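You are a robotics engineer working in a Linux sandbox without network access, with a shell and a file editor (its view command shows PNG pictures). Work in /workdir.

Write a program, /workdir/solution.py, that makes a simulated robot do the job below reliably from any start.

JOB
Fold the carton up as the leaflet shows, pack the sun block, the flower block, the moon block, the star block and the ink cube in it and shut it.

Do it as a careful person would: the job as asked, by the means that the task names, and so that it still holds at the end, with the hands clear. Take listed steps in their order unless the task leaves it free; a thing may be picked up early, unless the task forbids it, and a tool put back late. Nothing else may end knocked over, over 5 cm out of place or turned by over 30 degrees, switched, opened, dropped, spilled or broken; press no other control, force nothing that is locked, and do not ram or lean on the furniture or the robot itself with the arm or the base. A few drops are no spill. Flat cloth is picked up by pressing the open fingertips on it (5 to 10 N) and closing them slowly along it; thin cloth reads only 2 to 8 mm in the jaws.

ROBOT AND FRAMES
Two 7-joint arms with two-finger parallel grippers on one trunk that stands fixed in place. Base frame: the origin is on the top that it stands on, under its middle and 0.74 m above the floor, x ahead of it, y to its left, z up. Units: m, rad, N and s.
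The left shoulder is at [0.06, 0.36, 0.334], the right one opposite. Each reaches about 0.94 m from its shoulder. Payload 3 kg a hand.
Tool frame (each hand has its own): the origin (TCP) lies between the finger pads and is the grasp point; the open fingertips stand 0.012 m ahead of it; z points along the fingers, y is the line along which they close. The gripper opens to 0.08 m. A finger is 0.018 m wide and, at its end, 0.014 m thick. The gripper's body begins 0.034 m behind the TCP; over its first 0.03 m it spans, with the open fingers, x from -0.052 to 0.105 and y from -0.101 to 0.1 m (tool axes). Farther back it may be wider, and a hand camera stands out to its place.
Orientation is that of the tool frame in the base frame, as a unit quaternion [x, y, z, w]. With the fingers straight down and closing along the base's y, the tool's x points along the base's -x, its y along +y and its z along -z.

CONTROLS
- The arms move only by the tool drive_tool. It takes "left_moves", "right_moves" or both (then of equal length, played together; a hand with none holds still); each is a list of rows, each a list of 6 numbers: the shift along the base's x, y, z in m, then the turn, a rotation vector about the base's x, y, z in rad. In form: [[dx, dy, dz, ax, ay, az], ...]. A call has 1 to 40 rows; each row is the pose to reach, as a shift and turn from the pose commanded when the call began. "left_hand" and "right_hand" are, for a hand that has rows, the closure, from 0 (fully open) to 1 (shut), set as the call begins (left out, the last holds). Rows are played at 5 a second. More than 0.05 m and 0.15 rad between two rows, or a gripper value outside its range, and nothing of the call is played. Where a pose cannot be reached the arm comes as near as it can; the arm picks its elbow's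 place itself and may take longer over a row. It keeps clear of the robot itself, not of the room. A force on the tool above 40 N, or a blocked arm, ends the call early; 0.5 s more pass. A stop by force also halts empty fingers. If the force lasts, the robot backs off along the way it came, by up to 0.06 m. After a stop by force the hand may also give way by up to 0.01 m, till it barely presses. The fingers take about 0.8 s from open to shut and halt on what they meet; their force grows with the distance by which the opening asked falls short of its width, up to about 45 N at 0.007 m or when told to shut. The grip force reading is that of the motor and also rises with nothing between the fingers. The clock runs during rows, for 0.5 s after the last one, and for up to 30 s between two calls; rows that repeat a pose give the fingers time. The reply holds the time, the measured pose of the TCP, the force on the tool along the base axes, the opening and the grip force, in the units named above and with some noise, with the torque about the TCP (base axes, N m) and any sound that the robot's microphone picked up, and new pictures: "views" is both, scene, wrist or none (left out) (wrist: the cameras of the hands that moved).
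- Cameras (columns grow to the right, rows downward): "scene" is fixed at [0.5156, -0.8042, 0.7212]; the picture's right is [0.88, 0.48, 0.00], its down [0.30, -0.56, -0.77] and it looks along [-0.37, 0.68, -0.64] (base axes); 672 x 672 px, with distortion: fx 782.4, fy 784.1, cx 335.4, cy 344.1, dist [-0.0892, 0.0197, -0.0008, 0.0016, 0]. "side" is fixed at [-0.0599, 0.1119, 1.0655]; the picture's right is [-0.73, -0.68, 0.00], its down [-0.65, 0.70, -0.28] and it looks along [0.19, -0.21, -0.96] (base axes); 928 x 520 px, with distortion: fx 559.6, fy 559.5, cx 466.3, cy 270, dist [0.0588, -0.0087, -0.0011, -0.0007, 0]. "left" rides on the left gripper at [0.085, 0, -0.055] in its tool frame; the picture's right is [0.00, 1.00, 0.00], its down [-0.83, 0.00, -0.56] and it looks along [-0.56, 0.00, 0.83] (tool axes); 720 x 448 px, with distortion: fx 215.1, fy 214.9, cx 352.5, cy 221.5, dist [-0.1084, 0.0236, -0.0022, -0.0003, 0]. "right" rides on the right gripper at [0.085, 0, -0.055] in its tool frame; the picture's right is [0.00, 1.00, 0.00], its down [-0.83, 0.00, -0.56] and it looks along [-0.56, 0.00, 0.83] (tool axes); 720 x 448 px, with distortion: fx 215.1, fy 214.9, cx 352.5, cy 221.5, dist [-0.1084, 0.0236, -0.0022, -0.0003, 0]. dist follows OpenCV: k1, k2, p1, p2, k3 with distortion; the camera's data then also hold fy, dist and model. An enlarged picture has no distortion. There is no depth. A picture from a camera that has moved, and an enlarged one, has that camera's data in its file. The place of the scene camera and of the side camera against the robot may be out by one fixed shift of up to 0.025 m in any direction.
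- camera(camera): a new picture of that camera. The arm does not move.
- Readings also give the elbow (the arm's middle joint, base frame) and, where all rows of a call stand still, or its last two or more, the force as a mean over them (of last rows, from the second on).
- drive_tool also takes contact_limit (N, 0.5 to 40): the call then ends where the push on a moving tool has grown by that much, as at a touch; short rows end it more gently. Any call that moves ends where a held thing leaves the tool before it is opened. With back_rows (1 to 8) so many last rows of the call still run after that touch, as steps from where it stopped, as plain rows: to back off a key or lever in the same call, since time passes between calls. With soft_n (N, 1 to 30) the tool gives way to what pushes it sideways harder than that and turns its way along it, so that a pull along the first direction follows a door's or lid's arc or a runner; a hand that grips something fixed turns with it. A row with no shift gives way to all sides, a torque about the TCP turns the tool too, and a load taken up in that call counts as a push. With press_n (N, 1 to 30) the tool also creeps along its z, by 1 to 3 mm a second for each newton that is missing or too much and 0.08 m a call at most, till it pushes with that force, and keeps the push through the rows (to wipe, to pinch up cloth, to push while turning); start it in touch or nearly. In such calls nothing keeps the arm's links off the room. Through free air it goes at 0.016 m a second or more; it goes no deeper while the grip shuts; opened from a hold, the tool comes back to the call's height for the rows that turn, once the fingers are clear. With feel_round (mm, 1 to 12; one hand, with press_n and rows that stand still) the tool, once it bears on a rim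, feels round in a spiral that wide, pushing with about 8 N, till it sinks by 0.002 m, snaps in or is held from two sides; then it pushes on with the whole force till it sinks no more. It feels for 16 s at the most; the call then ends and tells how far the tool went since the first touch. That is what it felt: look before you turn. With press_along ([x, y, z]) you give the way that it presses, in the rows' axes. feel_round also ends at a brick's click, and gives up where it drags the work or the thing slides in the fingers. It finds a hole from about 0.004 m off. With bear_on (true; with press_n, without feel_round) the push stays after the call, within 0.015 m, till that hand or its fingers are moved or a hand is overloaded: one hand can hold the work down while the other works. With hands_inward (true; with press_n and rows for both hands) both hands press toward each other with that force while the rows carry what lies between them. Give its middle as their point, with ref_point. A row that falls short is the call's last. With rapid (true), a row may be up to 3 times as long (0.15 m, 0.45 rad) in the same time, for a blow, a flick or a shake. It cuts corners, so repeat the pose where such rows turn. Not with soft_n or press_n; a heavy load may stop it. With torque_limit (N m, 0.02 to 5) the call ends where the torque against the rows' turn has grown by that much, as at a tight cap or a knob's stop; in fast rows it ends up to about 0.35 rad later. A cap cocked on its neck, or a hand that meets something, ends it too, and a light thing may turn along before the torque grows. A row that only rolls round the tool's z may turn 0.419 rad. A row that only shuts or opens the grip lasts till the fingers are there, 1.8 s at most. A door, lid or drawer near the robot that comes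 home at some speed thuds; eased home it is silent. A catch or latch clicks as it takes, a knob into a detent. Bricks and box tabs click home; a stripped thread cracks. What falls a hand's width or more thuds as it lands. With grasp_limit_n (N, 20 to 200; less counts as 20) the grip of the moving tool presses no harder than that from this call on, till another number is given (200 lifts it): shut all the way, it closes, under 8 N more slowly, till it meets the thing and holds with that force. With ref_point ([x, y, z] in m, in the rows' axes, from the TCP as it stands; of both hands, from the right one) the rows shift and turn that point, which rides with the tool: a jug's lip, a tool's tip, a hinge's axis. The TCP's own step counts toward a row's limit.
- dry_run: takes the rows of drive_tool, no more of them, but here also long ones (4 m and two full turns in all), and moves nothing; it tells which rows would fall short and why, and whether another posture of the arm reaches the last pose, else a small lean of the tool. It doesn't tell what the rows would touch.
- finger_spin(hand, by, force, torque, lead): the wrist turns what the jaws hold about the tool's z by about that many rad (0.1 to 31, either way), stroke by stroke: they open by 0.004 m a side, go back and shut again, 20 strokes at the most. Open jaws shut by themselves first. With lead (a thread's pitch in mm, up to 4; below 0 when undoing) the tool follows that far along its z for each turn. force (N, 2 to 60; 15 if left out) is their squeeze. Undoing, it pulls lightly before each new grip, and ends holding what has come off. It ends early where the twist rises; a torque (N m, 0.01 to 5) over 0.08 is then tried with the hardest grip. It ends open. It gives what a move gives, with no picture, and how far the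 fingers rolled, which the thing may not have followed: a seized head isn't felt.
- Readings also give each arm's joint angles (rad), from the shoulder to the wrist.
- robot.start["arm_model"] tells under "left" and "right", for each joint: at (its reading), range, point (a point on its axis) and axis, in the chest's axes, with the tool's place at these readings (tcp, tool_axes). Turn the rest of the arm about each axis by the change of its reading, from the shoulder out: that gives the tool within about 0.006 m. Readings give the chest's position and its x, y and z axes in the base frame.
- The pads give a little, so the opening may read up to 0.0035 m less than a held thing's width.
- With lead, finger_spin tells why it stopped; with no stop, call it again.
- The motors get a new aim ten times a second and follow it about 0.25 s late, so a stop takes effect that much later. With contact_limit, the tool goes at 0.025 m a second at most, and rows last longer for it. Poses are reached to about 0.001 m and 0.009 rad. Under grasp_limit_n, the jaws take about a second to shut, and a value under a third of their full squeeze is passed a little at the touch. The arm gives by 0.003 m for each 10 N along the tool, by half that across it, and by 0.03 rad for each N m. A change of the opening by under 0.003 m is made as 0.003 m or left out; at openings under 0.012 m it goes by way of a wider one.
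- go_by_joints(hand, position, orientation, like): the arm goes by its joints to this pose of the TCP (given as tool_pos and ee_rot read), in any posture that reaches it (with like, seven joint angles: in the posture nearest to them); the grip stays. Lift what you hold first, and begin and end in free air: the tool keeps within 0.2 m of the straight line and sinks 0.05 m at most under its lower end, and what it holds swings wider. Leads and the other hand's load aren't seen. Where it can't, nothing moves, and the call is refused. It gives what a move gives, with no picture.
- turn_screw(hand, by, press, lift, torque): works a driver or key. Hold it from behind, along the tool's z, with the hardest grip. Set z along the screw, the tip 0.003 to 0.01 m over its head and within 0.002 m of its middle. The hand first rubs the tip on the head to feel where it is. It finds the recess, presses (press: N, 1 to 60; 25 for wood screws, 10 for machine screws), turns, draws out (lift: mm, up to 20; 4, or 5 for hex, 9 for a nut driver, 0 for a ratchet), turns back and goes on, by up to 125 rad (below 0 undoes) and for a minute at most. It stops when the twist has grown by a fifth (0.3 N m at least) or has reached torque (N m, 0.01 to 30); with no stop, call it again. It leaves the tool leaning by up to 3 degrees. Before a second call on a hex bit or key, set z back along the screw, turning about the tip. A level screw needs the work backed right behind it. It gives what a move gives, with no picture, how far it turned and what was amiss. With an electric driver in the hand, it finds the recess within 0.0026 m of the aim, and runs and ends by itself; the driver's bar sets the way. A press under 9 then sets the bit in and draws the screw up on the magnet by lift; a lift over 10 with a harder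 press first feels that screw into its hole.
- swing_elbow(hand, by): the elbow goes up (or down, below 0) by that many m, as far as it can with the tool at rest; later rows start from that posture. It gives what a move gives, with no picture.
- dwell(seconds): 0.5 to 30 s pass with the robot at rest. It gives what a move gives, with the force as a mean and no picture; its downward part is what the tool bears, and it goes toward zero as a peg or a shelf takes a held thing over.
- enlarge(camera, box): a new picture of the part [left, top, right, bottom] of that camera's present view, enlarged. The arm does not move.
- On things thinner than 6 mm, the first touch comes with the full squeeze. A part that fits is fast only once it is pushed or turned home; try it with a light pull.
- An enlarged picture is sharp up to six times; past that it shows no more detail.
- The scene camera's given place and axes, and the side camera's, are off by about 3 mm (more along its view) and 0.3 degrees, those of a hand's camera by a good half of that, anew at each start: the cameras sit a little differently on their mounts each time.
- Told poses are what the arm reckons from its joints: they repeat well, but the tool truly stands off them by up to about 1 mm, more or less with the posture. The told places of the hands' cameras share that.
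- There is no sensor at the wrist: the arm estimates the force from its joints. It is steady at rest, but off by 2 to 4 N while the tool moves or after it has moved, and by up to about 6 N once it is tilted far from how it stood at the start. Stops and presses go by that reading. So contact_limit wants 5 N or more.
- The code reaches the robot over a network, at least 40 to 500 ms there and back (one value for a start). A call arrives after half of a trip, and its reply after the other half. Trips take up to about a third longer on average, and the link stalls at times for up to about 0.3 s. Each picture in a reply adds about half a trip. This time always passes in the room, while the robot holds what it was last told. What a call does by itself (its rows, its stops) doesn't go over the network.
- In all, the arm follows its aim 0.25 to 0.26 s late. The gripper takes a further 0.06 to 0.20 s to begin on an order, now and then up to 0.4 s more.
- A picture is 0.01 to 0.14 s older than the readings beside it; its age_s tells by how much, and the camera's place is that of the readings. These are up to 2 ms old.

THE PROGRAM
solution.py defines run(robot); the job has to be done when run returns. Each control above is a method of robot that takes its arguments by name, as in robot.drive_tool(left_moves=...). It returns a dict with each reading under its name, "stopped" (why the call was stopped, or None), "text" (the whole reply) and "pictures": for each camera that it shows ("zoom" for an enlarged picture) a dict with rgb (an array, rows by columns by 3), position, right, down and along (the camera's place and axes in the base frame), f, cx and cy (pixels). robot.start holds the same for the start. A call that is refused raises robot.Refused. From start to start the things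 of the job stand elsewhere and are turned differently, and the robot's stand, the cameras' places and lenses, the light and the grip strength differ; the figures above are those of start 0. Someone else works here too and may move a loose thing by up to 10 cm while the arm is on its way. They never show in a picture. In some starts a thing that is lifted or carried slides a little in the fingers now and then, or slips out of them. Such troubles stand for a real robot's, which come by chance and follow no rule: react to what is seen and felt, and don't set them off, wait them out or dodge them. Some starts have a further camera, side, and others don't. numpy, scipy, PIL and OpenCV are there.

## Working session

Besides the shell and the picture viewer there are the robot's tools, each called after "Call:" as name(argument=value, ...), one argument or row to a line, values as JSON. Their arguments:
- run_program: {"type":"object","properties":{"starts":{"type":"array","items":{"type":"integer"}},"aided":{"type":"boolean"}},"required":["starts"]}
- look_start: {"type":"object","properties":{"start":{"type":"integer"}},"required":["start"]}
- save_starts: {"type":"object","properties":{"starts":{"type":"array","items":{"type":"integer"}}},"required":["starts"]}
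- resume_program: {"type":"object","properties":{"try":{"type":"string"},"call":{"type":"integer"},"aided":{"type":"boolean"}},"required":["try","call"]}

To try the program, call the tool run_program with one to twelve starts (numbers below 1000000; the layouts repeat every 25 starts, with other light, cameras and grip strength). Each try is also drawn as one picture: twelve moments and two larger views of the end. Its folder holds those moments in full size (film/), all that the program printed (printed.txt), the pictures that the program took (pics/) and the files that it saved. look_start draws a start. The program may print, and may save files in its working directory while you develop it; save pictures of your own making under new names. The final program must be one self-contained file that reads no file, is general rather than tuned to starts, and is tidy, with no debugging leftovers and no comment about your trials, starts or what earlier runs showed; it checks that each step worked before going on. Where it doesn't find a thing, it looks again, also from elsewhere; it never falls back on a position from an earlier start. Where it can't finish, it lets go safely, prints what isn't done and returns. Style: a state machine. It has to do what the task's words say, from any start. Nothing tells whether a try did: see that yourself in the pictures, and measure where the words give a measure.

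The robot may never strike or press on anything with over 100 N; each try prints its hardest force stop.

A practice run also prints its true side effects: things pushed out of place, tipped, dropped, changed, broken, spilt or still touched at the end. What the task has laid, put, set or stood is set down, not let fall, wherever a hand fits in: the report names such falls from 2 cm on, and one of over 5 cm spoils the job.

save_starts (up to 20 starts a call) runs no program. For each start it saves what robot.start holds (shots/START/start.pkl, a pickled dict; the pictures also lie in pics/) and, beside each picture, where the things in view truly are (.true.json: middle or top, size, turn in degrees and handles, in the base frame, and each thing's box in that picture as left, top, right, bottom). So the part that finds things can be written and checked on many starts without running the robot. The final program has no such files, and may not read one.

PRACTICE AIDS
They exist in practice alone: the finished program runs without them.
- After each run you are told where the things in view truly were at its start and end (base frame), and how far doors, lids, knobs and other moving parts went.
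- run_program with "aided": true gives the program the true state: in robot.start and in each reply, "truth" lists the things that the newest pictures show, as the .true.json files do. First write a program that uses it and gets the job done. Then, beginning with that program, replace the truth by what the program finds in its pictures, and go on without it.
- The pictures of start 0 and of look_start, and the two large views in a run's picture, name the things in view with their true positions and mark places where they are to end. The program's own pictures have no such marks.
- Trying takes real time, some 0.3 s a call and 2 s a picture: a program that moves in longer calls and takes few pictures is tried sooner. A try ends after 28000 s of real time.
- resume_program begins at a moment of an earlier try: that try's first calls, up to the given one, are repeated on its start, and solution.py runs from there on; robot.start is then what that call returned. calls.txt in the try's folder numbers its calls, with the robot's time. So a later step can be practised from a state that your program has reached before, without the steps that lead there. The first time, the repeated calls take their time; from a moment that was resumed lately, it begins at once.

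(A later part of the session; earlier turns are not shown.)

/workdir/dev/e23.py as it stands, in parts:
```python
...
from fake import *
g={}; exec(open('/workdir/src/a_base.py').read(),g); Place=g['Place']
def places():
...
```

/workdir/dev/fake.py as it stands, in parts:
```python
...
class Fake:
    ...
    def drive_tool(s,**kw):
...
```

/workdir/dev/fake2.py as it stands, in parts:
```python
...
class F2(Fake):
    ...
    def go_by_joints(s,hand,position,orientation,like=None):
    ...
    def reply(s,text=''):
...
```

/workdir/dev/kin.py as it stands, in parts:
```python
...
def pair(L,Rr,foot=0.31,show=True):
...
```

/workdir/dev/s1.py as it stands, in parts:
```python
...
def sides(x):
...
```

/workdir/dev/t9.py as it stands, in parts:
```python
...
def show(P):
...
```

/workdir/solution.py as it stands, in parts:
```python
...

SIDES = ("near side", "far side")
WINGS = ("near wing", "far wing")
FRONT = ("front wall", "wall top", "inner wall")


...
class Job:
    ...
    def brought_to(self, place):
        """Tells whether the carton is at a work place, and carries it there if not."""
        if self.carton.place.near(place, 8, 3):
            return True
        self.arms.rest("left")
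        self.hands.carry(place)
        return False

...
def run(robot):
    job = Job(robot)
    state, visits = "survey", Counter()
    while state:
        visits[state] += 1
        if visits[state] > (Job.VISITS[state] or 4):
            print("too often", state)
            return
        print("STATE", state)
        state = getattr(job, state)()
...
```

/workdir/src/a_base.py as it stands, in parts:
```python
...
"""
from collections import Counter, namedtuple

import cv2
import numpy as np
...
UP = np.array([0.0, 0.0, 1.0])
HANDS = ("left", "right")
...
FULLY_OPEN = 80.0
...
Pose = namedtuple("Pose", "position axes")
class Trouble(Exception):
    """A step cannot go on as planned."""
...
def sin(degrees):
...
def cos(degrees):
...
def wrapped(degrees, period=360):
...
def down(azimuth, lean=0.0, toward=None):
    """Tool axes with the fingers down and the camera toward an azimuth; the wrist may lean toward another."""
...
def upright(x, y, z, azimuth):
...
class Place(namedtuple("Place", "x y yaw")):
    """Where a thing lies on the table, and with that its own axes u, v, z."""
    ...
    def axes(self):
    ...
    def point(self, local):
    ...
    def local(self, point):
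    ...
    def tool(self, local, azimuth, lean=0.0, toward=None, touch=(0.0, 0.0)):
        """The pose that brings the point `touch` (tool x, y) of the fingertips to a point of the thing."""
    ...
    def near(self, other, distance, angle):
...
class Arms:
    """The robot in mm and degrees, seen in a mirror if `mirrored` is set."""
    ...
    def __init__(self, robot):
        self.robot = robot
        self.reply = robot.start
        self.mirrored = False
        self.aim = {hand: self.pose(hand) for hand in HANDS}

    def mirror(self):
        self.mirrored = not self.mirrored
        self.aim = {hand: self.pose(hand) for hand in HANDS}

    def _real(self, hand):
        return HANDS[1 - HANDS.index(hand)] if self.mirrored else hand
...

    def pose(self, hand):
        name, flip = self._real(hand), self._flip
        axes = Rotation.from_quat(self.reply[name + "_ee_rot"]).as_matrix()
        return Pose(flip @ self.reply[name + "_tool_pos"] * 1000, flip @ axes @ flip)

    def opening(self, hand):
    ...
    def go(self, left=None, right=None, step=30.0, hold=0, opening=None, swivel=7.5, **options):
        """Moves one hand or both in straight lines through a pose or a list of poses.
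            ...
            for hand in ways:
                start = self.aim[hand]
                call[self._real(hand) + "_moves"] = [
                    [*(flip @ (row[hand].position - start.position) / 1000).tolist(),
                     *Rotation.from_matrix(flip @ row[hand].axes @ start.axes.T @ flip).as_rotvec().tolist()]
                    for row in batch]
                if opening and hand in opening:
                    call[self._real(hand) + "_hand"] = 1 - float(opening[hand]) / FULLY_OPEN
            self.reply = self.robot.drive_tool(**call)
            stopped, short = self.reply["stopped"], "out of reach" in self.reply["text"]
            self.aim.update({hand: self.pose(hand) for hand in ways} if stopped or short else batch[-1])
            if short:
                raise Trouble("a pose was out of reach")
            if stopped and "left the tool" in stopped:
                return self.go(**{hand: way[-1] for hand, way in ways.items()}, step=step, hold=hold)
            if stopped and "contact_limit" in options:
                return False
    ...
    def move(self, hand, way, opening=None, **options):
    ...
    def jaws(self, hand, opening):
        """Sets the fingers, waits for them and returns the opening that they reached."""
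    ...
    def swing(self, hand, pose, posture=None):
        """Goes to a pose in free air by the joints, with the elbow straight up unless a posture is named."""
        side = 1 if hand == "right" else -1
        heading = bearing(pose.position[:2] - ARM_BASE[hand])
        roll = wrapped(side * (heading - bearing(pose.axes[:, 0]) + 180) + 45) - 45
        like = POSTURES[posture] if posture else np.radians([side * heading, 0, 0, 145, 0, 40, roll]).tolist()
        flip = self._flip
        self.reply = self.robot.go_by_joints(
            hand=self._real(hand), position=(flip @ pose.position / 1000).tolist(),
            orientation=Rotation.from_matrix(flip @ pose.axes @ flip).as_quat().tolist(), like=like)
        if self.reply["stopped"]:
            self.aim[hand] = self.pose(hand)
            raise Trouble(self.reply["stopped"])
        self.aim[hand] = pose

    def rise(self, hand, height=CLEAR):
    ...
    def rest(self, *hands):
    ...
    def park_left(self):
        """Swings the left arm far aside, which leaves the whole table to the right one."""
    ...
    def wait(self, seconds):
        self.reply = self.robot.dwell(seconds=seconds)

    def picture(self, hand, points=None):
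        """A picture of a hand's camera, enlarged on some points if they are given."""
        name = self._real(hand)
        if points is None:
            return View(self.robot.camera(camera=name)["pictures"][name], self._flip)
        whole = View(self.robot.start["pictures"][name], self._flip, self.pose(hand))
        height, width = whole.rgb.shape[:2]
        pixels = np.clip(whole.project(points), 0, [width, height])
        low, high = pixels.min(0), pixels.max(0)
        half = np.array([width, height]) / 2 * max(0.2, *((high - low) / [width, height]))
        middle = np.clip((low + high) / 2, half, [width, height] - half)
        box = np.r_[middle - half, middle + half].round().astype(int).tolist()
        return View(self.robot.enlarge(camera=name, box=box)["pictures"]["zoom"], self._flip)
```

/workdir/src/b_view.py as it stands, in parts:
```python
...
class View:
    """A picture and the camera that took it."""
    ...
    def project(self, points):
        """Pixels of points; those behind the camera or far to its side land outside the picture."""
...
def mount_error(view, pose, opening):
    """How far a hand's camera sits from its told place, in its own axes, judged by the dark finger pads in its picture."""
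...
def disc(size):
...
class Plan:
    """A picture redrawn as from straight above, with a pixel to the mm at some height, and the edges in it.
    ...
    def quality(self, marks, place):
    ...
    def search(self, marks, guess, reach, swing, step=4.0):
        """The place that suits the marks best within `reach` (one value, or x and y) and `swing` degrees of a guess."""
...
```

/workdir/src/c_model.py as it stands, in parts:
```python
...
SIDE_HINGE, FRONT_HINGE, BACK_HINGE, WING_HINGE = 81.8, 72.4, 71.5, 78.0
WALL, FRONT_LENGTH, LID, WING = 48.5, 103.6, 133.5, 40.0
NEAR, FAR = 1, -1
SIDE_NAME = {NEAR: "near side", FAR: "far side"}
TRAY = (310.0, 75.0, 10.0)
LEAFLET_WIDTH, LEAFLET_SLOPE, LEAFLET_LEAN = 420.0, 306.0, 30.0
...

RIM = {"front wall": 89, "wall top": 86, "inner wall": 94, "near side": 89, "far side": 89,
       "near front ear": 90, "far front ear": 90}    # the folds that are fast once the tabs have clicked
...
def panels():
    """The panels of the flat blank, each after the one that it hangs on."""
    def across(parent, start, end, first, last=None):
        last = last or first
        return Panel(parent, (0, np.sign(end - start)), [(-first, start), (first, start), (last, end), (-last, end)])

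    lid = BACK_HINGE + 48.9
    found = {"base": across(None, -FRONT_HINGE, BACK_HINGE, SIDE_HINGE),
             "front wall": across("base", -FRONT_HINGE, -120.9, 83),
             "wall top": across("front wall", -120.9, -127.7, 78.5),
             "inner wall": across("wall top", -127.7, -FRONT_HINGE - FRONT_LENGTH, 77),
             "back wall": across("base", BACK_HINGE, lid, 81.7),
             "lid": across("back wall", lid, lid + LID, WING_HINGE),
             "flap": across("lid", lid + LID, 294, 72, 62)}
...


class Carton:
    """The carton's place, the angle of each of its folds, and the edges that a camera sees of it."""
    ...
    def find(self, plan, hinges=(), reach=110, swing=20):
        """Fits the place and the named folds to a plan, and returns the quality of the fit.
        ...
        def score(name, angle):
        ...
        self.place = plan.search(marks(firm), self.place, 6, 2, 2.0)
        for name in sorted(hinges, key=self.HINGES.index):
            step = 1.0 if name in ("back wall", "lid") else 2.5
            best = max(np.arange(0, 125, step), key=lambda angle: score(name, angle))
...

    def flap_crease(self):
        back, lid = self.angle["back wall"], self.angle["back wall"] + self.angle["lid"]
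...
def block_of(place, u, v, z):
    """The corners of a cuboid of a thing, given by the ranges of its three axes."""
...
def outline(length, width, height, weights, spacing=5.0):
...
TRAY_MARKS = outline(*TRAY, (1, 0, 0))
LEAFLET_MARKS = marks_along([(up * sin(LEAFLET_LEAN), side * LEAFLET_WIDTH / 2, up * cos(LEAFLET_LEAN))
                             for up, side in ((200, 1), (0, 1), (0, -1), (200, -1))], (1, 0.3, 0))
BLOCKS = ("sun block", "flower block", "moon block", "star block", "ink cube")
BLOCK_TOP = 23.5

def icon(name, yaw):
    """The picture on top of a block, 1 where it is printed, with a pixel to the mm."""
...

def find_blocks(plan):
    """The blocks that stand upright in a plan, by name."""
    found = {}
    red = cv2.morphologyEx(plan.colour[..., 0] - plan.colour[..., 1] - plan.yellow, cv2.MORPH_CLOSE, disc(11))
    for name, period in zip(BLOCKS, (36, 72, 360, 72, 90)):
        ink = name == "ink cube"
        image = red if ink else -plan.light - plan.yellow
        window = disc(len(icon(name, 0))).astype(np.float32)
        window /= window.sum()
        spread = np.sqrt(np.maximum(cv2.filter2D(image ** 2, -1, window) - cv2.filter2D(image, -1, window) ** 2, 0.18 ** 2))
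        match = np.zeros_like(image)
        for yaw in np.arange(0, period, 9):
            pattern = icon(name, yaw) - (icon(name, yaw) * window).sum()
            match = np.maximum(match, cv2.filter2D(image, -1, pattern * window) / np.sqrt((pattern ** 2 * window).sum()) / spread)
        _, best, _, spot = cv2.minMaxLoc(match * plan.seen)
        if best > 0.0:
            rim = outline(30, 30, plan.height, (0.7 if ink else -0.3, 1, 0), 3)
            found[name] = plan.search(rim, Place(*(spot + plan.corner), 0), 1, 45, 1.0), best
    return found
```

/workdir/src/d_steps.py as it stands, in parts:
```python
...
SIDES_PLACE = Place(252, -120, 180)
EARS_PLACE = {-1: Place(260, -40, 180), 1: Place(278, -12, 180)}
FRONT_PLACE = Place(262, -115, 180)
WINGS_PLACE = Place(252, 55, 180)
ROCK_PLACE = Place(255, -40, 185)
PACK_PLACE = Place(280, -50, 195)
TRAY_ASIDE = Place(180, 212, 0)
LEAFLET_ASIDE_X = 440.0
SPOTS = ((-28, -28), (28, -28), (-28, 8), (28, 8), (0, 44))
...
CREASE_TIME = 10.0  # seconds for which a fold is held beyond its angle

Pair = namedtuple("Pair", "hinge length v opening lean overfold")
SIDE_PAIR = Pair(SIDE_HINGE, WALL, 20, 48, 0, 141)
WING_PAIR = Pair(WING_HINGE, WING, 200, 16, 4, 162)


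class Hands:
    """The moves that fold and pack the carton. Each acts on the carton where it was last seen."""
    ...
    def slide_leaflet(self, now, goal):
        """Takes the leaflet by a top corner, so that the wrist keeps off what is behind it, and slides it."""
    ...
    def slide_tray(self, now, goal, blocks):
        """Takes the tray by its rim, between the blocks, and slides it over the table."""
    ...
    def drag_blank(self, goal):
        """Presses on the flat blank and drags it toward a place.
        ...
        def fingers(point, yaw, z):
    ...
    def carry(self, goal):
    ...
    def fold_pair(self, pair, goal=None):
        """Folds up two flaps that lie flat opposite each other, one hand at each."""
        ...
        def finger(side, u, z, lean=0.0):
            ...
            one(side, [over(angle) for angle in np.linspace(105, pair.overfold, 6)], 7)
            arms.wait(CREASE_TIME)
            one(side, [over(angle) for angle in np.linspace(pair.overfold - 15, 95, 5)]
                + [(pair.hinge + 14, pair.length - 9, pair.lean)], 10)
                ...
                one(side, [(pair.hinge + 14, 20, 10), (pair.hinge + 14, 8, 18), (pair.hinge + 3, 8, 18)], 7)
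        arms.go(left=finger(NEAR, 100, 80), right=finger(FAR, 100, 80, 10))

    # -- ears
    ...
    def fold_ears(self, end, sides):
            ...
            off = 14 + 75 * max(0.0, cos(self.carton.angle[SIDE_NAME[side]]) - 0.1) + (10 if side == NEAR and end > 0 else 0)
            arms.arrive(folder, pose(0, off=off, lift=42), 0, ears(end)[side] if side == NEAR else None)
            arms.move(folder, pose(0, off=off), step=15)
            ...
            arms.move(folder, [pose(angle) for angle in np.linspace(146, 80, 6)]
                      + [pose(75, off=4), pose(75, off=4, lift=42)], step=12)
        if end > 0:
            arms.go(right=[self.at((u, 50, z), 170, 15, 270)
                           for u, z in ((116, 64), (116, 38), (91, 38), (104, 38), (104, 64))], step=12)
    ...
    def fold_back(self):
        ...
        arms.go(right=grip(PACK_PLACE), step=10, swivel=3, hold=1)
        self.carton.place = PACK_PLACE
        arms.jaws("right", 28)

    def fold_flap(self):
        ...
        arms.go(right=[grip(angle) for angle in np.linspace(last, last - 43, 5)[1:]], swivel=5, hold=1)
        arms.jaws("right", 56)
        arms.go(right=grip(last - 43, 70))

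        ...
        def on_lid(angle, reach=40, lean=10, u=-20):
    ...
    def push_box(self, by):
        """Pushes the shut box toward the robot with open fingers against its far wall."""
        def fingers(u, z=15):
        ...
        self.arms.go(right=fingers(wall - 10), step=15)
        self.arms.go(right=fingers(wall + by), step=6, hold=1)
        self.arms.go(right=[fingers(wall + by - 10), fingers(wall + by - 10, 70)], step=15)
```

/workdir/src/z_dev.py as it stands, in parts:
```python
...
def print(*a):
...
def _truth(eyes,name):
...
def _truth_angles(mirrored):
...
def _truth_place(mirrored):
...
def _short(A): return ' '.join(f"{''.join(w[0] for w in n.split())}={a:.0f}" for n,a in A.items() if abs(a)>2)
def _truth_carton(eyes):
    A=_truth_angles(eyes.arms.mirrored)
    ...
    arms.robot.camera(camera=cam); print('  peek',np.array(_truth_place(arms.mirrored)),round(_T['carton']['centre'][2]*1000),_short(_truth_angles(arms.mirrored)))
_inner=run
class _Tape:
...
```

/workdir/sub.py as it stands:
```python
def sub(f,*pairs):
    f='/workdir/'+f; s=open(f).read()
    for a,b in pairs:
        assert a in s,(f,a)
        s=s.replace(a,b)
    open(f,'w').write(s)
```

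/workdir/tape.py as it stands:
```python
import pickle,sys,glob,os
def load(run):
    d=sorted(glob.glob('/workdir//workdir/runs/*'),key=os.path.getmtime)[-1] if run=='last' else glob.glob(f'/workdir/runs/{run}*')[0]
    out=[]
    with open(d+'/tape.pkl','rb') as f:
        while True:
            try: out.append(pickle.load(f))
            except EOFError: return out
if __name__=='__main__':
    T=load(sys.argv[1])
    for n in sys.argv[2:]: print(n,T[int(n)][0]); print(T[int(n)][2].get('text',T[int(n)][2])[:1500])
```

```bash
cd /workdir; cp -r src bak/src_0640; python3 - <<'E'
from sub import sub
s=open('src/a_base.py').read()
i=s.index('    def picture(self, hand, points=None):')
s=s[:i]+'''    def back_off(self):
        """Lets go of whatever the hands hold and takes them up and away."""
        for hand in HANDS:
            with suppress(Trouble):
                self.jaws(hand, min(FULLY_OPEN, self.opening(hand) + 24))
                pose = self.aim[hand]
                self.move(hand, Pose(pose.position - 45 * pose.axes[:, 2], pose.axes), step=12, contact_limit=20)
                self.rise(hand)
        for hand in HANDS:
            with suppress(Trouble):
                self.rest(hand)

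    def picture(self, hand, points=None):
        """A picture of a hand's camera, enlarged on some points if they are given."""
        name, now = self._real(hand), self.pose(hand)
        first, then, shift = self.cameras[name]
        if points is None:
            return View(self.robot.camera(camera=name)["pictures"][name], self._flip, shift)
        height, width = first.rgb.shape[:2]
        pixels = first.project((points - now.position) @ now.axes @ self._flip @ then.axes.T + then.position)
        low, high = np.clip([pixels.min(0), pixels.max(0)], 0, [width, height])
        half = np.array([width, height]) / 2 * max(0.2, *((high - low) / [width, height]))
        middle = np.clip((low + high) / 2, half, [width, height] - half)
        box = np.r_[middle - half, middle + half].round().astype(int).tolist()
        return View(self.robot.enlarge(camera=name, box=box)["pictures"]["zoom"], self._flip, shift)


'''
open('src/a_base.py','w').write(s)
sub('src/a_base.py',
('from collections import Counter, namedtuple\n','from collections import Counter, namedtuple\nfrom contextlib import suppress\n'),
('''        self.mirrored = False
        self.aim = {hand: self.pose(hand) for hand in HANDS}
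''','''        self.mirrored = False
        self.clicked = False
        self.aim = {hand: self.pose(hand) for hand in HANDS}
        self.cameras = {}
        for hand, pose in self.aim.items():
            view = View(robot.start["pictures"][hand])
            self.cameras[hand] = view, pose, mount_error(view, pose, self.opening(hand))
'''),
('''    def pose(self, hand):
''','''    def _call(self, control, **arguments):
        try:
            self.reply = control(**arguments)
        except self.robot.Refused as refusal:
            raise Trouble(str(refusal)) from refusal

    def pose(self, hand):
'''),
('self.reply = self.robot.drive_tool(**call)','self._call(self.robot.drive_tool, **call)'),
('''        self.reply = self.robot.go_by_joints(
            hand=self._real(hand), position=(flip @ pose.position / 1000).tolist(),
            orientation=Rotation.from_matrix(flip @ pose.axes @ flip).as_quat().tolist(), like=like)
''','''        self._call(self.robot.go_by_joints, hand=self._real(hand), position=(flip @ pose.position / 1000).tolist(),
                   orientation=Rotation.from_matrix(flip @ pose.axes @ flip).as_quat().tolist(), like=like)
'''),
('self.reply = self.robot.dwell(seconds=seconds)','self._call(self.robot.dwell, seconds=seconds)'),
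('        self.clicked = False\n',''),
)
E
python3 - <<'E'
import sys; sys.path.insert(0,'/workdir')
from tape import load
T=load('071')
for i,(n,kw,r) in enumerate(T):
    if r.get('heard'): print(i,n,r['heard'])
print([k for k in T[5][2]])
E
grep -h heard runs/0[67]*/log.txt | sed 's/.*heard/heard/' | sort | uniq -c
```

```text
['stopped', 'text', 't', 'left_tool_pos', 'left_ee_rot', 'left_wrist_force', 'left_ft_torque', 'left_opening', 'left_grasp_force', 'left_joint angles', 'left_elbow', 'right_tool_pos', 'right_ee_rot', 'right_wrist_force', 'right_ft_torque', 'right_opening', 'right_grasp_force', 'right_joint angles', 'right_elbow', 'chest position', 'chest axes', 'truth', 'pictures']
      4 heard: click, click
```

```bash
cd /workdir; grep -n heard runs/0[67]*/log.txt | cut -c1-200; python3 - <<'E'
import sys; sys.path.insert(0,'/workdir')
from tape import load
T=load('071')
for i,(n,kw,r) in enumerate(T):
    if 'heard' in r.get('text',''): print(i,n,r['text'],[k for k in r if 'hear' in k])
E
ls runs | sed -n '60,200p' | tr '\n' ' '
```

```text
runs/067_start7/log.txt:217:#185 drive l=262,-48,64 F=-3,1,16 op=0 heard: click, click
runs/071_start104/log.txt:220:#194 drive l=262,-48,65 F=-5,4,18 op=0 heard: click, click
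runs/071_start122/log.txt:195:#172 drive l=262,-49,64 F=-2,2,19 op=0 heard: click, click
runs/076_start120/log.txt:244:#213 drive l=262,-48,64 F=-4,2,17 op=0 heard: click, click
062_start7 063_start7 064_start7 065_start7 066_start7 067_start7 071_start104 071_start105 071_start120 071_start122 072_start120 073_start120 074_start120 075_start120 076_start101 076_start105 076_start120 076_start124 077_start101 078_start109 078_start111 078_start118 078_start130 078_start132 078_start145 079_start114 079_start123 079_start134 079_start143 079_start145 079_start155 
```

```bash
cd /workdir; python3 - <<'E'
import sys; sys.path.insert(0,'/workdir')
from tape import load
T=load('071_start104')
for i,(n,kw,r) in enumerate(T):
    if 'heard' in r.get('text',''): print(i,n,r['text'],[(k,r[k]) for k in r if 'hear' in k])
E
./lg 071_start104 | cut -c1-150 | head -70
```

```text
194 drive_tool t: 475.3
left_tool_pos: [0.2621, -0.0482, 0.0647]
left_ee_rot: [0.0, 1.0, -0.002, 0.0]
left_wrist_force: [-5.1, 3.8, 17.5]
left_mean force: [-5.11, 3.75, 17.43]
left_ft_torque: [-0.26, 0.03, -0.15]
left_opening: 0.0
left_grasp_force: 16.5
left_joint angles: [1.682, 0.349, -0.489, 2.513, 0.487, 0.353, 0.757]
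left_elbow: [0.0789, 0.18, 0.606]
right_tool_pos: [0.387, -0.2084, 0.1027]
right_ee_rot: [0.702, -0.7, -0.093, -0.093]
right_wrist_force: [-0.2, 1.0, -0.1]
right_mean force: [-0.08, 1.09, -0.13]
right_ft_torque: [-0.08, 0.1, -0.12]
right_opening: 0.0316
right_grasp_force: 0.0
right_joint angles: [0.702, -0.009, -0.218, 2.836, 0.892, 0.298, -1.946]
right_elbow: [0.131, -0.323, 0.651]
left joints allow a turn about the tool's z of: [5.585, -1.745]
chest position: [0.0, -0.0, 0.3339]
chest axes: [[1.0, 0.0, 0.0001], [0.0, 1.0, 0.0], [-0.0001, 0.0, 1.0]]
heard: click, click [('heard', 'click, click')]
/workdir/runs/071_start104
#0 STATE survey
#4   truth [ 123. -158.  151.] 
#4 STATE clear_leaflet
#13 drive l=488,-4,251 F=0,-0,-2 op=3 STOP stopped in row 4 (left hand): the force on the tool changed by as much as was asked; the commanded pose now
#27 STATE clear_tray
#39 STATE place_blank
#42   truth [ 123. -158.  151.] 
#51   truth [ 255. -133.  179.] 
#59   truth [ 253. -123.  181.] 
#59 STATE fold_sides
#91   truth [ 253. -119.  180.] fs=81 ns=80
#91 STATE fold_ears
#102   truth [260. -40. 180.] fs=81 ns=79
#125   truth [258. -39. 181.] fs=74 ffe=86 ns=71 nfe=89
#136   truth [278. -13. 180.] fs=81 ffe=86 ns=71 nfe=88
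#159   truth [278. -12. 180.] fs=77 ffe=86 fbe=84 ns=80 nfe=88 nbe=90
#159 STATE fold_front
#194 drive l=262,-48,65 F=-5,4,18 op=0 heard: click, click
#200   truth [ 261. -113.  180.] fw=89 wt=85 iw=94 fs=89 ffe=90 fbe=83 ns=89 nfe=90 nbe=89
#200 STATE fold_wings
#211   truth [251.  55. 180.] fw=89 wt=85 iw=94 fs=89 ffe=90 fbe=83 ns=89 nfe=90 nbe=89
#243   truth [256.  57. 180.] fw=89 wt=85 iw=94 fs=89 ffe=90 fbe=83 fw=94 ns=89 nfe=90 nbe=89 nw=88
#243 STATE fold_back
#254   truth [255. -41. 185.] fw=89 wt=85 iw=94 fs=89 ffe=90 fbe=83 fw=94 ns=89 nfe=90 nbe=89 nw=88
#268   truth [280. -52. 196.] fw=89 wt=85 iw=94 bw=26 fs=90 ffe=90 fbe=84 fw=94 ns=89 nfe=90 nbe=89 nw=88
#268 STATE fold_flap
#279   truth [277. -50. 196.] fw=89 wt=85 iw=94 bw=28 f=69 fs=90 ffe=90 fbe=84 fw=94 ns=89 nfe=90 nbe=88 nw=88
#279 STATE pack
#281   truth [277. -50. 196.] fw=89 wt=85 iw=94 bw=28 f=69 fs=90 ffe=90 fbe=84 fw=94 ns=89 nfe=90 nbe=88 nw=88
#294   truth [277. -50. 196.] fw=89 wt=85 iw=94 bw=28 f=69 fs=90 ffe=90 fbe=84 fw=94 ns=89 nfe=90 nbe=88 nw=88
#307   truth [277. -50. 196.] fw=89 wt=85 iw=94 bw=28 f=69 fs=90 ffe=90 fbe=84 fw=94 ns=89 nfe=90 nbe=88 nw=88
#320   truth [277. -50. 196.] fw=89 wt=85 iw=94 bw=28 f=69 fs=90 ffe=90 fbe=84 fw=94 ns=89 nfe=90 nbe=88 nw=88
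#333   truth [277. -50. 196.] fw=89 wt=85 iw=94 bw=28 f=69 fs=90 ffe=90 fbe=84 fw=94 ns=89 nfe=90 nbe=88 nw=88
#346   truth [277. -50. 196.] fw=89 wt=85 iw=94 bw=28 f=69 fs=90 ffe=90 fbe=84 fw=94 ns=89 nfe=90 nbe=88 nw=88
#346 STATE shut
#371   truth [271. -47. 194.] fw=89 wt=85 iw=94 bw=90 l=91 f=89 fs=89 ffe=90 fbe=90 fw=94 ns=89 nfe=90 nbe=90 nw=88
#371 STATE put_back
#381   truth [194. -66. 194.] fw=89 wt=85 iw=94 bw=87 l=91 f=89 fs=89 ffe=90 fbe=89 fw=94 ns=89 nfe=90 nbe=90 nw=88
#381 STATE return_tray
#393 STATE return_leaflet
```

```bash
cd /workdir; cat > src/c2_eyes.py <<'E'
class Eyes:
    """Brings a camera over a thing and finds it; where that fails, it looks again from elsewhere and more widely."""

    DETOURS = ((0, 0, 0), (30, 40, 50), (20, -50, 90))

    def __init__(self, arms, carton):
        self.arms = arms
        self.carton = carton

    def _stand(self, hand, pose, posture=None):
        aim = self.arms.aim[hand]
        if np.linalg.norm(aim.position - pose.position) > 15 or np.trace(aim.axes.T @ pose.axes) < 2.99:
            self.arms.rise(hand)
            self.arms.swing(hand, pose, posture)

    def _viewpoints(self, hand, pose, posture=None):
        """Stops at a viewpoint and then at others near it; yields how much farther to search from each."""
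        for index, detour in enumerate(self.DETOURS):
            self._stand(hand, Pose(pose.position + detour, pose.axes), posture)
            yield 50 * index

    def survey(self):
        """Finds the flat blank, and mirrors the scene if its lid lies toward the left arm."""
        arms, carton = self.arms, self.carton
        arms.go(**{hand: [Pose(np.array([x, pose.position[1], 400]), pose.axes) for x in (pose.position[0], 470)]
                   for hand, pose in arms.aim.items()})
        arms.swing("right", upright(350, -480, 400, 170))
        marks = carton.marks(500 * UP, carton.angle)
        for wider in self._viewpoints("left", Pose(np.array([250.0, 0, 400]), down(180, 20, 0))):
            found = []
            for side in (-1, 1):
                area = block_of(Place(190, side * 190, 0), (-230 - wider, 230 + wider), (-320 - wider, 320 + wider), (0,))
                plan = Plan(arms.picture("left", area), area)
                place = plan.search(marks, Place(190, side * 130, 0), (150 + wider, 160 + wider), 180, 7.0)
                found.append((plan.quality(marks, place), place))
            quality, carton.place = max(found)
            if quality > 0.15:
                break
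        if cos(carton.place.yaw) > 0:
            arms.swing("left", upright(350, 480, 400, 170))
            arms.mirror()
            carton.place = Place(carton.place.x, -carton.place.y, 180 - carton.place.yaw)

    def leaflet(self):
        """Where the leaflet's foot is, or None if it does not stand ahead of the robot."""
        self.arms.rest("right")
        for wider in self._viewpoints("left", upright(440, -130, 420, 180)):
            area = block_of(Place(440, -130, 0), (-220 - wider, 300), (-480 - wider, 480 + wider), (0,))
            plan = Plan(self.arms.picture("left"), area, contrast=4)
            place = plan.search(LEAFLET_MARKS, Place(380, -130, 0), (130 + wider, 200 + wider), 25, 6.0)
            if plan.quality(LEAFLET_MARKS, place) > 0.35:
                return place
        return None

    def tray(self):
        """Where the tray is, and the blocks on it."""
        self.arms.rest("left")
        for wider in self._viewpoints("right", upright(200, 130, 200, 270)):
            area = block_of(Place(180, 160, 0), (-230 - wider, 230 + wider), (-130 - wider, 130 + wider), (0,))
            view = self.arms.picture("right", area)
            plan = Plan(view, area, contrast=4)
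            place = plan.search(TRAY_MARKS, Place(180, 160, 0), 90 + wider, 25)
            if plan.quality(TRAY_MARKS, place) > 0.36:
                return place, find_blocks(Plan(view, area, BLOCK_TOP))
        raise Trouble("the tray is not to be seen")

    def _fit(self, view, area, hinges, reach):
        """Fits the carton to a view, and leaves it as it was if the fit is poor."""
        carton = self.carton
        place, angle = carton.place, dict(carton.angle)
        if carton.find(Plan(view, area), hinges, reach) > 0.19:
            return True
        carton.place, carton.angle = place, angle
        return False

    def look(self, hinges=(), hand="left"):
        """Finds the carton and the angles of the named folds."""
        carton = self.carton
        for _ in range(3):
            guess = carton.place
            span = (-80 if carton.latched else -180, 80 if carton.angle["lid"] > 45 else 300)
            if hand == "left":
                self.arms.rest("right")
                x, y, _ = guess.point((0, np.mean(span), 0))
                pose = Pose(np.array([np.clip(x + 25, 240, 330), max(y, -150), 260]), down(180, 20, 0))
            else:
                pose = guess.tool((-15, 50, 260), 0)
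            for wider in self._viewpoints(hand, pose):
                area = block_of(guess, (-155 - wider, 155 + wider), (span[0] - wider, span[1] + wider), (0, 50))
                if self._fit(self.arms.picture(hand, area), area, hinges, 60 + wider):
                    break
            else:
                raise Trouble("the carton is not to be seen")
            if carton.place.near(guess, 30, 10):
                return

    def packed(self):
        """Finds the open box, and returns the blocks in it by name, placed in its own axes."""
        guess = self.carton.place
        area = block_of(guess, (-110, 110), (-100, 100), (0, 50))
        self._stand("right", guess.tool((0, 45, 170), 90))
        view = self.arms.picture("right", area)
        if not (self._fit(view, area, (), 20) and self.carton.place.near(guess, 15, 6)):
            self.look((), "right")
            raise Trouble("the box has moved")
        box = self.carton.place
        inside = {name: Place(*box.local([block.x, block.y, 0])[:2], block.yaw - box.yaw)
                  for name, block in find_blocks(Plan(view, area, BLOCK_TOP)).items()}
        return {name: block for name, block in inside.items() if abs(block.x) < SIDE_HINGE and abs(block.y) < BACK_HINGE}

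    def block(self, name):
        """Finds a block and leaves the open right hand over it; the place that it returns is turned as the hand is."""
        arms = self.arms
        for wider in self._viewpoints("right", upright(200, 170, 200, 270), "pick"):
            area = block_of(Place(190, 200, 0), (-210 - wider, 210 + wider), (-110 - wider, 110 + wider), (0, 25))
            blocks = find_blocks(Plan(arms.picture("right", area), area, BLOCK_TOP))
            if name in blocks:
                break
        else:
            raise Trouble(f"the {name} is not to be seen")
        block = turned_for_grip(blocks.pop(name), blocks.values())
        arms.go(right=block.tool((0, 0, 70), 0, 12), opening={"right": 48})
        area = block_of(block, (-50, 50), (-50, 50), (0, 25))
        close = find_blocks(Plan(arms.picture("right", area), area, BLOCK_TOP)).get(name)
        if close is None:
            raise Trouble(f"the {name} has moved")
        return close._replace(yaw=block.yaw + wrapped(close.yaw - block.yaw, 90))


E
python3 - <<'E'
from sub import sub
s=open('src/c_model.py').read()
i=s.index('def find_blocks(plan):')
s=s[:i]+'''def find_blocks(plan):
    """The blocks that stand upright in a plan, by name."""
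    matches = []
    red = cv2.morphologyEx(plan.colour[..., 0] - plan.colour[..., 1] - plan.yellow, cv2.MORPH_CLOSE, disc(11))
    for name, period in zip(BLOCKS, (36, 72, 360, 72, 90)):
        image = red if name == "ink cube" else -plan.light - plan.yellow
        window = disc(len(icon(name, 0))).astype(np.float32)
        window /= window.sum()
        spread = np.sqrt(np.maximum(cv2.filter2D(image ** 2, -1, window) - cv2.filter2D(image, -1, window) ** 2, 0.18 ** 2))
        match = np.zeros_like(image)
        for yaw in np.arange(0, period, 9):
            pattern = icon(name, yaw) - (icon(name, yaw) * window).sum()
            match = np.maximum(match, cv2.filter2D(image, -1, pattern * window) / np.sqrt((pattern ** 2 * window).sum()) / spread)
        _, best, _, spot = cv2.minMaxLoc(match * plan.seen)
        matches.append((best, name, Place(*(spot + plan.corner), 0)))
    found = {}
    for best, name, spot in sorted(matches, reverse=True):
        if best > 0.8 and not any(spot.near(other, 20, 181) for other in found.values()):
            rim = outline(BLOCK, BLOCK, plan.height, (0.7 if name == "ink cube" else -0.3, 1, 0), 3)
            found[name] = plan.search(rim, spot, 1, 45, 1.0)
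    return found


def room_to_grip(place, others):
    """The least gap between other blocks and a block with open fingers at its two sides."""
    gaps = [100.0]
    for other in others:
        u, v, _ = np.abs(place.local([other.x, other.y, 0]))
        half = BLOCK / 2 * (abs(sin(other.yaw - place.yaw)) + abs(cos(other.yaw - place.yaw)))
        gaps.append(max(u - BLOCK / 2, v - 38) - half)
    return min(gaps)


def turned_for_grip(block, others):
    """The block's place with the one of its four yaws that suits the right hand best.

    Far from the robot the fingers rather close across the tray, which keeps the hand's body off what stands behind it.
    """
    best = 270 if block.x < 210 else 180
    turns = [block._replace(yaw=azimuth + wrapped(block.yaw - azimuth, 90)) for azimuth in (180, 270)]
    return max(turns, key=lambda place: min(room_to_grip(place, others), 2) - abs(place.yaw - best) / 45)


'''
open('src/c_model.py','w').write(s)
sub('src/c_model.py',('BLOCK_TOP = 23.5','BLOCK, BLOCK_TOP = 30.0, 23.5'),
('''RIM = {''','''SIDES = ("near side", "far side")
WINGS = ("near wing", "far wing")
EARS = {FRONT: {FAR: "far front ear", NEAR: "near front ear"}, BACK: {FAR: "far back ear", NEAR: "near back ear"}}
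RIM = {'''),
('NEAR, FAR = 1, -1\n','NEAR, FAR = 1, -1\nFRONT, BACK = -1, 1\n'),
('''        for name in sorted(hinges, key=self.HINGES.index):
''','''        if "inner wall" in hinges:
            self.angle = max((self.angle | {"front wall": wall, "wall top": bend, "inner wall": bend}
                              for wall in range(0, 100, 5) for bend in range(0, 91, 15)),
                             key=lambda angle: plan.score(marks(**angle), self.place))
        for name in sorted(hinges, key=self.HINGES.index):
'''))
sub('src/a_base.py',
('''            raise Trouble(str(refusal)) from refusal
''','''            raise Trouble(str(refusal)) from refusal
        self.clicks += self.reply.get("heard", "").count("click")
'''),
('''        self.mirrored = False
        self.aim''','''        self.mirrored = False
        self.clicks = 0
        self.aim'''))
E
cat > src/e_job.py <<'E'
class Job:
    """The state machine. A state looks first, and then either hands on to the next state or acts and is entered again."""

    VISITS = Counter(place_blank=12, fold_sides=6, fold_ears=14, fold_front=6, fold_wings=8, fold_back=8, pack=20)

    def __init__(self, robot):
        self.arms = Arms(robot)
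        self.carton = Carton()
        self.eyes = Eyes(self.arms, self.carton)
        self.hands = Hands(self.arms, self.carton)
        self.leaflet_home = self.tray_home = None

    def standing(self, names, least, most=180):
        return all(least < self.carton.angle[name] < most for name in names)

    def brought_to(self, place):
        """Tells whether the carton is at a work place, and carries it there if not."""
        if self.carton.place.near(place, 8, 3):
            return True
        self.arms.rest("left")
        self.hands.carry(place)
        return False

    def survey(self):
        self.eyes.survey()
        return "clear_leaflet"

    def clear_leaflet(self):
        now = self.eyes.leaflet()
        self.leaflet_home = self.leaflet_home or now
        if now is None or now.x - LEAFLET_WIDTH / 2 * abs(sin(now.yaw)) > LEAFLET_ASIDE_X - 12:
            return "clear_tray"
        self.hands.slide_leaflet(now, Place(LEAFLET_ASIDE_X, now.y, 0))
        return "clear_leaflet"

    def clear_tray(self):
        now, blocks = self.eyes.tray()
        self.tray_home = self.tray_home or now
        if now.near(TRAY_ASIDE, 10, 4):
            return "place_blank"
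        self.hands.slide_tray(now, TRAY_ASIDE, blocks.values())
        return "clear_tray"

    def place_blank(self):
        self.eyes.look()
        if self.carton.place.near(SIDES_PLACE, 10, 4):
            return "fold_sides"
        self.hands.drag_blank(SIDES_PLACE)
        return "place_blank"

    def fold_sides(self):
        self.eyes.look(SIDES)
        if self.standing(SIDES, 65):
            return "fold_ears"
        if not self.carton.place.near(SIDES_PLACE, 14, 5):
            return "place_blank"
        self.hands.fold_pair(SIDE_PAIR, SIDES_PLACE)
        return "fold_sides"

    def fold_ears(self):
        self.eyes.look([*SIDES, *EARS[FRONT].values(), *EARS[BACK].values()])
        for end, ears in EARS.items():
            flat = [side for side, name in ears.items() if not self.standing([name], 70)]
            if flat:
                if self.brought_to(EARS_PLACE[end]):
                    self.hands.fold_ears(end, flat)
                return "fold_ears"
        return "fold_front"

    def fold_front(self):
        if self.arms.clicks >= 2:
            self.carton.latch()
        self.eyes.look(["front wall"] if self.carton.latched else [*SIDES, "inner wall"])
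        if self.carton.latched:
            return "fold_wings"
        self.arms.rest("left")
        self.hands.fold_front()
        return "fold_front"

    def fold_wings(self):
        self.eyes.look(WINGS)
        if self.standing(WINGS, 75):
            return "fold_back"
        if self.brought_to(WINGS_PLACE):
            self.hands.fold_pair(WING_PAIR)
        return "fold_wings"

    def fold_back(self):
        self.eyes.look(["back wall"], "right" if self.standing(["back wall"], 18) else "left")
        if self.standing(["back wall"], 18):
            return "fold_flap"
        if self.brought_to(ROCK_PLACE):
            self.arms.park_left()
            self.hands.fold_back()
        return "fold_back"

    def fold_flap(self):
        self.eyes.look(["back wall", "flap"], "right")
        if self.standing(["flap"], 55):
            return "pack"
        self.hands.fold_flap()
        return "fold_flap"

    def pack(self):
        packed = self.eyes.packed()
        missing = [name for name in BLOCKS if name not in packed]
        if not missing:
            return "shut"
        self.hands.pack(self.eyes.block(missing[0]), free_spot(packed.values()))
        return "pack"

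    def shut(self):
        if self.standing(["lid"], 45):
            self.eyes.look(["back wall", "lid"])
        else:
            self.eyes.look(["back wall"], "right")
        if self.standing(["back wall", "lid"], 80):
            return "put_back"
        self.hands.shut()
        return "shut"

    def put_back(self):
        self.eyes.look()
        lack = self.carton.place.x + 105 - self.leaflet_home.x + 20 if self.leaflet_home else 0
        if lack < 10:
            return "return_tray"
        self.arms.rest("left")
        self.hands.push_box(min(lack, 85))
        return "return_tray"

    def return_tray(self):
        now, blocks = self.eyes.tray()
        if now.near(self.tray_home, 15, 6):
            return "return_leaflet"
        self.hands.slide_tray(now, self.tray_home, blocks.values())
        return "return_tray"

    def return_leaflet(self):
        now = self.leaflet_home and self.eyes.leaflet()
        if now is None or now.near(self.leaflet_home, 15, 6):
            return None
        self.hands.slide_leaflet(now, self.leaflet_home)
        return "return_leaflet"


def run(robot):
    job = Job(robot)
    state, visits = "survey", Counter()
    while state:
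        visits[state] += 1
        if visits[state] > (Job.VISITS[state] or 4):
            print("too often", state)
            break
        print("STATE", state)
        try:
            state = getattr(job, state)()
        except Trouble as trouble:
            print(f"TROUBLE {state}: {trouble}")
            job.arms.back_off()
    job.arms.rest("right", "left")
E
python3 - <<'E'
from sub import sub
sub('src/c_model.py',('''    def flap_crease(self):''','''    def latch(self):
        self.latched = True
        self.angle.update(RIM)

    def flap_crease(self):'''))
sub('src/d_steps.py',
('EARS_PLACE = {-1: Place(260, -40, 180), 1: Place(278, -12, 180)}','EARS_PLACE = {FRONT: Place(260, -40, 180), BACK: Place(278, -12, 180)}'),
('''Pair = namedtuple("Pair", "hinge length v opening lean overfold")
SIDE_PAIR = Pair(SIDE_HINGE, WALL, 20, 48, 0, 141)
WING_PAIR = Pair(WING_HINGE, WING, 200, 16, 4, 162)
''','''Pair = namedtuple("Pair", "names hinge length v opening lean overfold rest")
SIDE_PAIR = Pair(SIDES, SIDE_HINGE, WALL, 20, 48, 0, 141, 80)
WING_PAIR = Pair(WINGS, WING_HINGE, WING, 200, 16, 4, 162, 90)


def free_spot(packed):
    """A spot on the floor of the box with room for a block and the fingers."""
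    return max(SPOTS, key=lambda spot: min(room_to_grip(Place(*spot, 90), packed), -5))
'''),
('''        arms.go(left=finger(NEAR, 100, 80), right=finger(FAR, 100, 80, 10))
''','''        self.carton.angle.update(dict.fromkeys(pair.names, pair.rest))
        arms.go(left=finger(NEAR, 100, 80), right=finger(FAR, 100, 80, 10))
'''),
('ears(end)[side]','EARS[end][side]'),
('''                      + [pose(75, off=4), pose(75, off=4, lift=42)], step=12)
''','''                      + [pose(75, off=4), pose(75, off=4, lift=42)], step=12)
            self.carton.angle[EARS[end][side]] = 88
'''),
('''        self.carton.place = PACK_PLACE
''','''        self.carton.place, self.carton.angle["back wall"] = PACK_PLACE, 28
'''),
('''        arms.jaws("right", 56)
''','''        self.carton.angle["flap"] = 68
        arms.jaws("right", 56)
'''),
('''        arms.wait(CREASE_TIME)
        arms.go(right=[on_lid(10)''','''        self.carton.angle.update({"back wall": 89, "lid": 92, "flap": 88})
        arms.wait(CREASE_TIME)
        arms.go(right=[on_lid(10)'''),
('''        self.arms.go(right=fingers(wall + by), step=6, hold=1)
        self.arms.go(right=[fingers(wall + by - 10), fingers(wall + by - 10, 70)], step=15)
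''','''        self.arms.go(right=fingers(wall + by), step=6, hold=1)
        self.arms.go(right=[fingers(wall + by - 10), fingers(wall + by - 10, 70)], step=15)
        self.carton.place = Place(*self.carton.place.point((by, 0, 0))[:2], self.carton.place.yaw)
'''))
s=open('src/z_dev.py').read()
i=s.index('def _truth_carton'); j=s.index('_inner=run')
s=s[:i]+'''def _watch(cls,name,show):
    f=getattr(cls,name)
    def g(self,*a,**k):
        r=f(self,*a,**k)
        try: show(self,r,*a)
        except Exception as e: print('  show failed',repr(e))
        return r
    setattr(cls,name,g)
def _err(eyes,p,name,period=360):
    t=_truth(eyes,name)
    if p is None or t is None: return f'{np.array(p) if p else p}'
    e=np.array(p)-t; e[2]=wrapped(e[2],period); return f'{np.array(p)} err {e}'
def _show_carton(eyes,r,*a):
    c=eyes.carton; s=f'  see {np.array(c.place)} q={_Q[0]:.2f} {_short(c.angle)}'
    if 'carton' in _T:
        A=_truth_angles(eyes.arms.mirrored); e=np.array(c.place)-_truth_place(eyes.arms.mirrored); e[2]=wrapped(e[2])
        s+=f' | err {e} '+' '.join(f"{''.join(w[0] for w in n.split())}:{a:.0f}" for n,a in A.items() if abs(a-c.angle[n])>4.5)
    print(s)
_Q=[0]
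_watch(Carton,'find',lambda c,r,*a:_Q.__setitem__(0,r))
_watch(Eyes,'survey',_show_carton)
_watch(Eyes,'_fit',_show_carton)
_watch(Eyes,'leaflet',lambda e,r:print('  leaflet',_err(e,r,'box folding leaflet')))
_watch(Eyes,'tray',lambda e,r:print('  tray',_err(e,r[0],'order tray'),len(r[1])))
_watch(Eyes,'block',lambda e,r,n:print('  ',n,_err(e,r,n,90)))
_watch(Eyes,'packed',lambda e,r:print('  packed',*(f'{n[:4]}{np.array(p).round()}' for n,p in r.items())))
'''+s[j:]
open('src/z_dev.py','w').write(s)
E
./mk
```

```text
ok None
```

Call:
run_program(
  starts=[103,108],
  aided=true,
)

```text
start 103: the program ran to its end; ended at 1064 s after 442 calls; force stops 0; side effects: order tray was pushed out of place; picture: runs/080_start103/film.png
truly, at the start (base frame, m): carton middle [0.146, -0.139, 0.002], turned 166.0 degrees; sun block middle [0.027, 0.115, 0.014], turned -92.0 degrees; carton inside top [0.146, -0.141, 0.003], turned 166.0 degrees; flower block middle [0.088, 0.113, 0.014], turned -92.0 degrees; moon block middle [0.21, 0.11, 0.014], turned -92.0 degrees; star block middle [0.271, 0.108, 0.014], turned -92.0 degrees; ink cube middle [0.149, 0.112, 0.014], turned -92.0 degrees; box folding leaflet middle [0.452, -0.194, 0.133], turned -101.0 degrees; yellow t-shirt middle [0.481, 0.299, 0.036], its own corners (two of the hem, then the upper outer ends) [[0.402, 0.295, 0.005], [0.474, 0.303, 0.005], [0.53, 0.201, 0.005], [0.426, 0.376, 0.005]], the middle of its top edge [0.565, 0.276, 0.009], 20% lying open; blue basket middle [0.478, 0.29, 0.04], turned -90.0 degrees; carton left front ear middle [0.272, -0.07, 0.002], turned to -0.0 degrees (shut 90.0, open 0.0); carton left side middle [0.249, -0.165, 0.002], turned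 to -0.0 degrees (shut 90.0, open 0.0)
truly, at the end (base frame, m): carton middle [0.288, -0.059, 0.002], turned -167.0 degrees; sun block middle [0.306, -0.024, 0.013], turned -78.0 degrees; carton inside top [0.288, -0.06, 0.003], turned -167.0 degrees; flower block middle [0.253, -0.038, 0.013], turned -77.0 degrees; moon block middle [0.315, -0.061, 0.013], turned 13.0 degrees; star block middle [0.26, -0.074, 0.013], turned 13.0 degrees; ink cube middle [0.182, 0.212, 0.014], turned -90.0 degrees; carton right side middle [0.208, -0.077, 0.026], turned to 88.8 degrees (shut 90.0, open 0.0); carton right back ear middle [0.251, -0.139, 0.027], turned to 87.7 degrees (shut 90.0, open 0.0); carton wall top middle [0.272, 0.008, 0.051], turned to 83.1 degrees (shut 90.0, open 0.0); carton inner wall middle [0.273, 0.004, 0.027], turned to 96.0 degrees (shut 90.0, open 0.0); carton right front ear middle [0.221, -0.004, 0.027], turned to 89.6 degrees (shut 90.0, open 0.0); carton front wall middle [0.271, 0.011, 0.026], turned to 89.4 degrees (shut 90.0, open 0.0); carton back wall middle [0.309, -0.149, 0.014], turned to 30.1 degrees (shut 90.0, open 0.0); carton left back ear middle [0.357, -0.115, 0.026], turned to 84.4 degrees (shut 90.0, open 0.0); carton left side middle [0.367, -0.04, 0.026], turned to 89.7 degrees (shut 90.0, open 0.0)
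truly, parts that move: carton left front ear turns from 90 (shut) to 0 (open) degrees: -0 at the start, -1.7 to 146.1 on the way, 89.6 at the end; carton left side turns from 90 (shut) to 0 (open) degrees: -0 at the start, -0 to 135.8 on the way, 89.7 at the end; carton left lid wing turns from 90 (shut) to 0 (open) degrees: 0 at the start, 0 to 154.8 on the way, 92.3 at the end; carton inner wall turns from 90 (shut) to 0 (open) degrees: 0 at the start, 0 to 107.5 on the way, 96 at the end; carton wall top turns from 90 (shut) to 0 (open) degrees: -0 at the start, -0.2 to 93.4 on the way, 83.1 at the end; carton front wall turns from 90 (shut) to 0 (open) degrees: -0 at the start, -0 to 91.2 on the way, 89.4 at the end; carton right front ear turns from 90 (shut) to 0 (open) degrees: -0 at the start, -0 to 149.6 on the way, 89.6 at the end; carton left back ear turns from 90 (shut) to 0 (open) degrees: 0 at the start, -2.8 to 142.2 on the way, 84.4 at the end

start 108: the program ran to its end; ended at 969 s after 336 calls; force stops 5, the hardest at 48 N; side effects: order tray was pushed out of place; picture: runs/080_start108/film.png
truly, at the start (base frame, m): carton middle [0.13, -0.146, 0.002], turned 172.0 degrees; sun block middle [0.043, 0.131, 0.014], turned -87.0 degrees; carton inside top [0.13, -0.148, 0.003], turned 172.0 degrees; flower block middle [0.104, 0.134, 0.014], turned -87.0 degrees; moon block middle [0.226, 0.142, 0.014], turned -87.0 degrees; star block middle [0.287, 0.146, 0.014], turned -87.0 degrees; ink cube middle [0.165, 0.138, 0.014], turned -87.0 degrees; yellow t-shirt middle [0.481, 0.35, 0.036], its own corners (two of the hem, then the upper outer ends) [[0.402, 0.345, 0.005], [0.474, 0.353, 0.005], [0.53,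 0.251, 0.005], [0.426, 0.426, 0.005]], the middle of its top edge [0.565, 0.327, 0.009], 20% lying open; blue basket middle [0.478, 0.34, 0.04], turned -90.0 degrees; box folding leaflet middle [0.4, -0.226, 0.133], turned -95.0 degrees; carton left front ear middle [0.248, -0.064, 0.002], turned to -0.0 degrees (shut 90.0, open 0.0)
truly, at the end (base frame, m): carton middle [0.263, -0.115, 0.002], turned 180.0 degrees; sun block middle [0.057, 0.213, 0.014], turned -90.0 degrees; carton inside top [0.263, -0.117, 0.003], turned 180.0 degrees; flower block middle [0.118, 0.213, 0.014], turned -90.0 degrees; moon block middle [0.24, 0.213, 0.014], turned -90.0 degrees; star block middle [0.301, 0.213, 0.014], turned -90.0 degrees; ink cube middle [0.179, 0.212, 0.014], turned -90.0 degrees; yellow t-shirt middle [0.481, 0.35, 0.036], its own corners (two of the hem, then the upper outer ends) [[0.402, 0.345, 0.005], [0.474, 0.353, 0.005], [0.53, 0.251, 0.005], [0.426, 0.426, 0.005]], the middle of its top edge [0.565, 0.327, 0.009], 20% lying open; blue basket middle [0.478, 0.34, 0.04], turned -90.0 degrees; carton lid flap middle [0.263, -0.389, 0.002], turned to 0.0 degrees (shut 90.0, open 0.0); fabric ink pad middle [0.506, -0.572, 0.015], turned -84.0 degrees; folded yellow t-shirt middle [0.163, -0.585, 0.031], turned -89.0 degrees; carton left lid wing middle [0.359, -0.306, 0.002], turned to 0.3 degrees (shut 90.0, open 0.0); folded yellow t-shirt middle [0.173, -0.581, 0.01], turned -91.0 degrees; carton lid middle [0.263, -0.303, 0.002], turned to 0.0 degrees (shut 90.0, open 0.0); fabric stamp middle [0.51, -0.65, 0.035], turned -90.0 degrees
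truly, parts that move: carton left front ear turns from 90 (shut) to 0 (open) degrees: -0 at the start, -2 to 145.9 on the way, 86.7 at the end; carton left lid wing turns from 90 (shut) to 0 (open) degrees: 0 at the start, 0 to 0.4 on the way, 0.3 at the end; carton inner wall turns from 90 (shut) to 0 (open) degrees: 0 at the start, 0 to 103 on the way, 53.2 at the end; carton wall top turns from 90 (shut) to 0 (open) degrees: -0 at the start, -0.2 to 97.6 on the way, 56.6 at the end; carton front wall turns from 90 (shut) to 0 (open) degrees: -0 at the start, -0.2 to 90.7 on the way, 41.2 at the end; carton left side turns from 90 (shut) to 0 (open) degrees: -0 at the start, -0 to 136 on the way, 81.2 at the end; carton left back ear turns from 90 (shut) to 0 (open) degrees: 0 at the start, -2.9 to 142.4 on the way, 83.4 at the end; carton lid flap turns from 90 (shut) to 0 (open) degrees: 0 at the start, 0 to 0.1 on the way, 0 at the end
```

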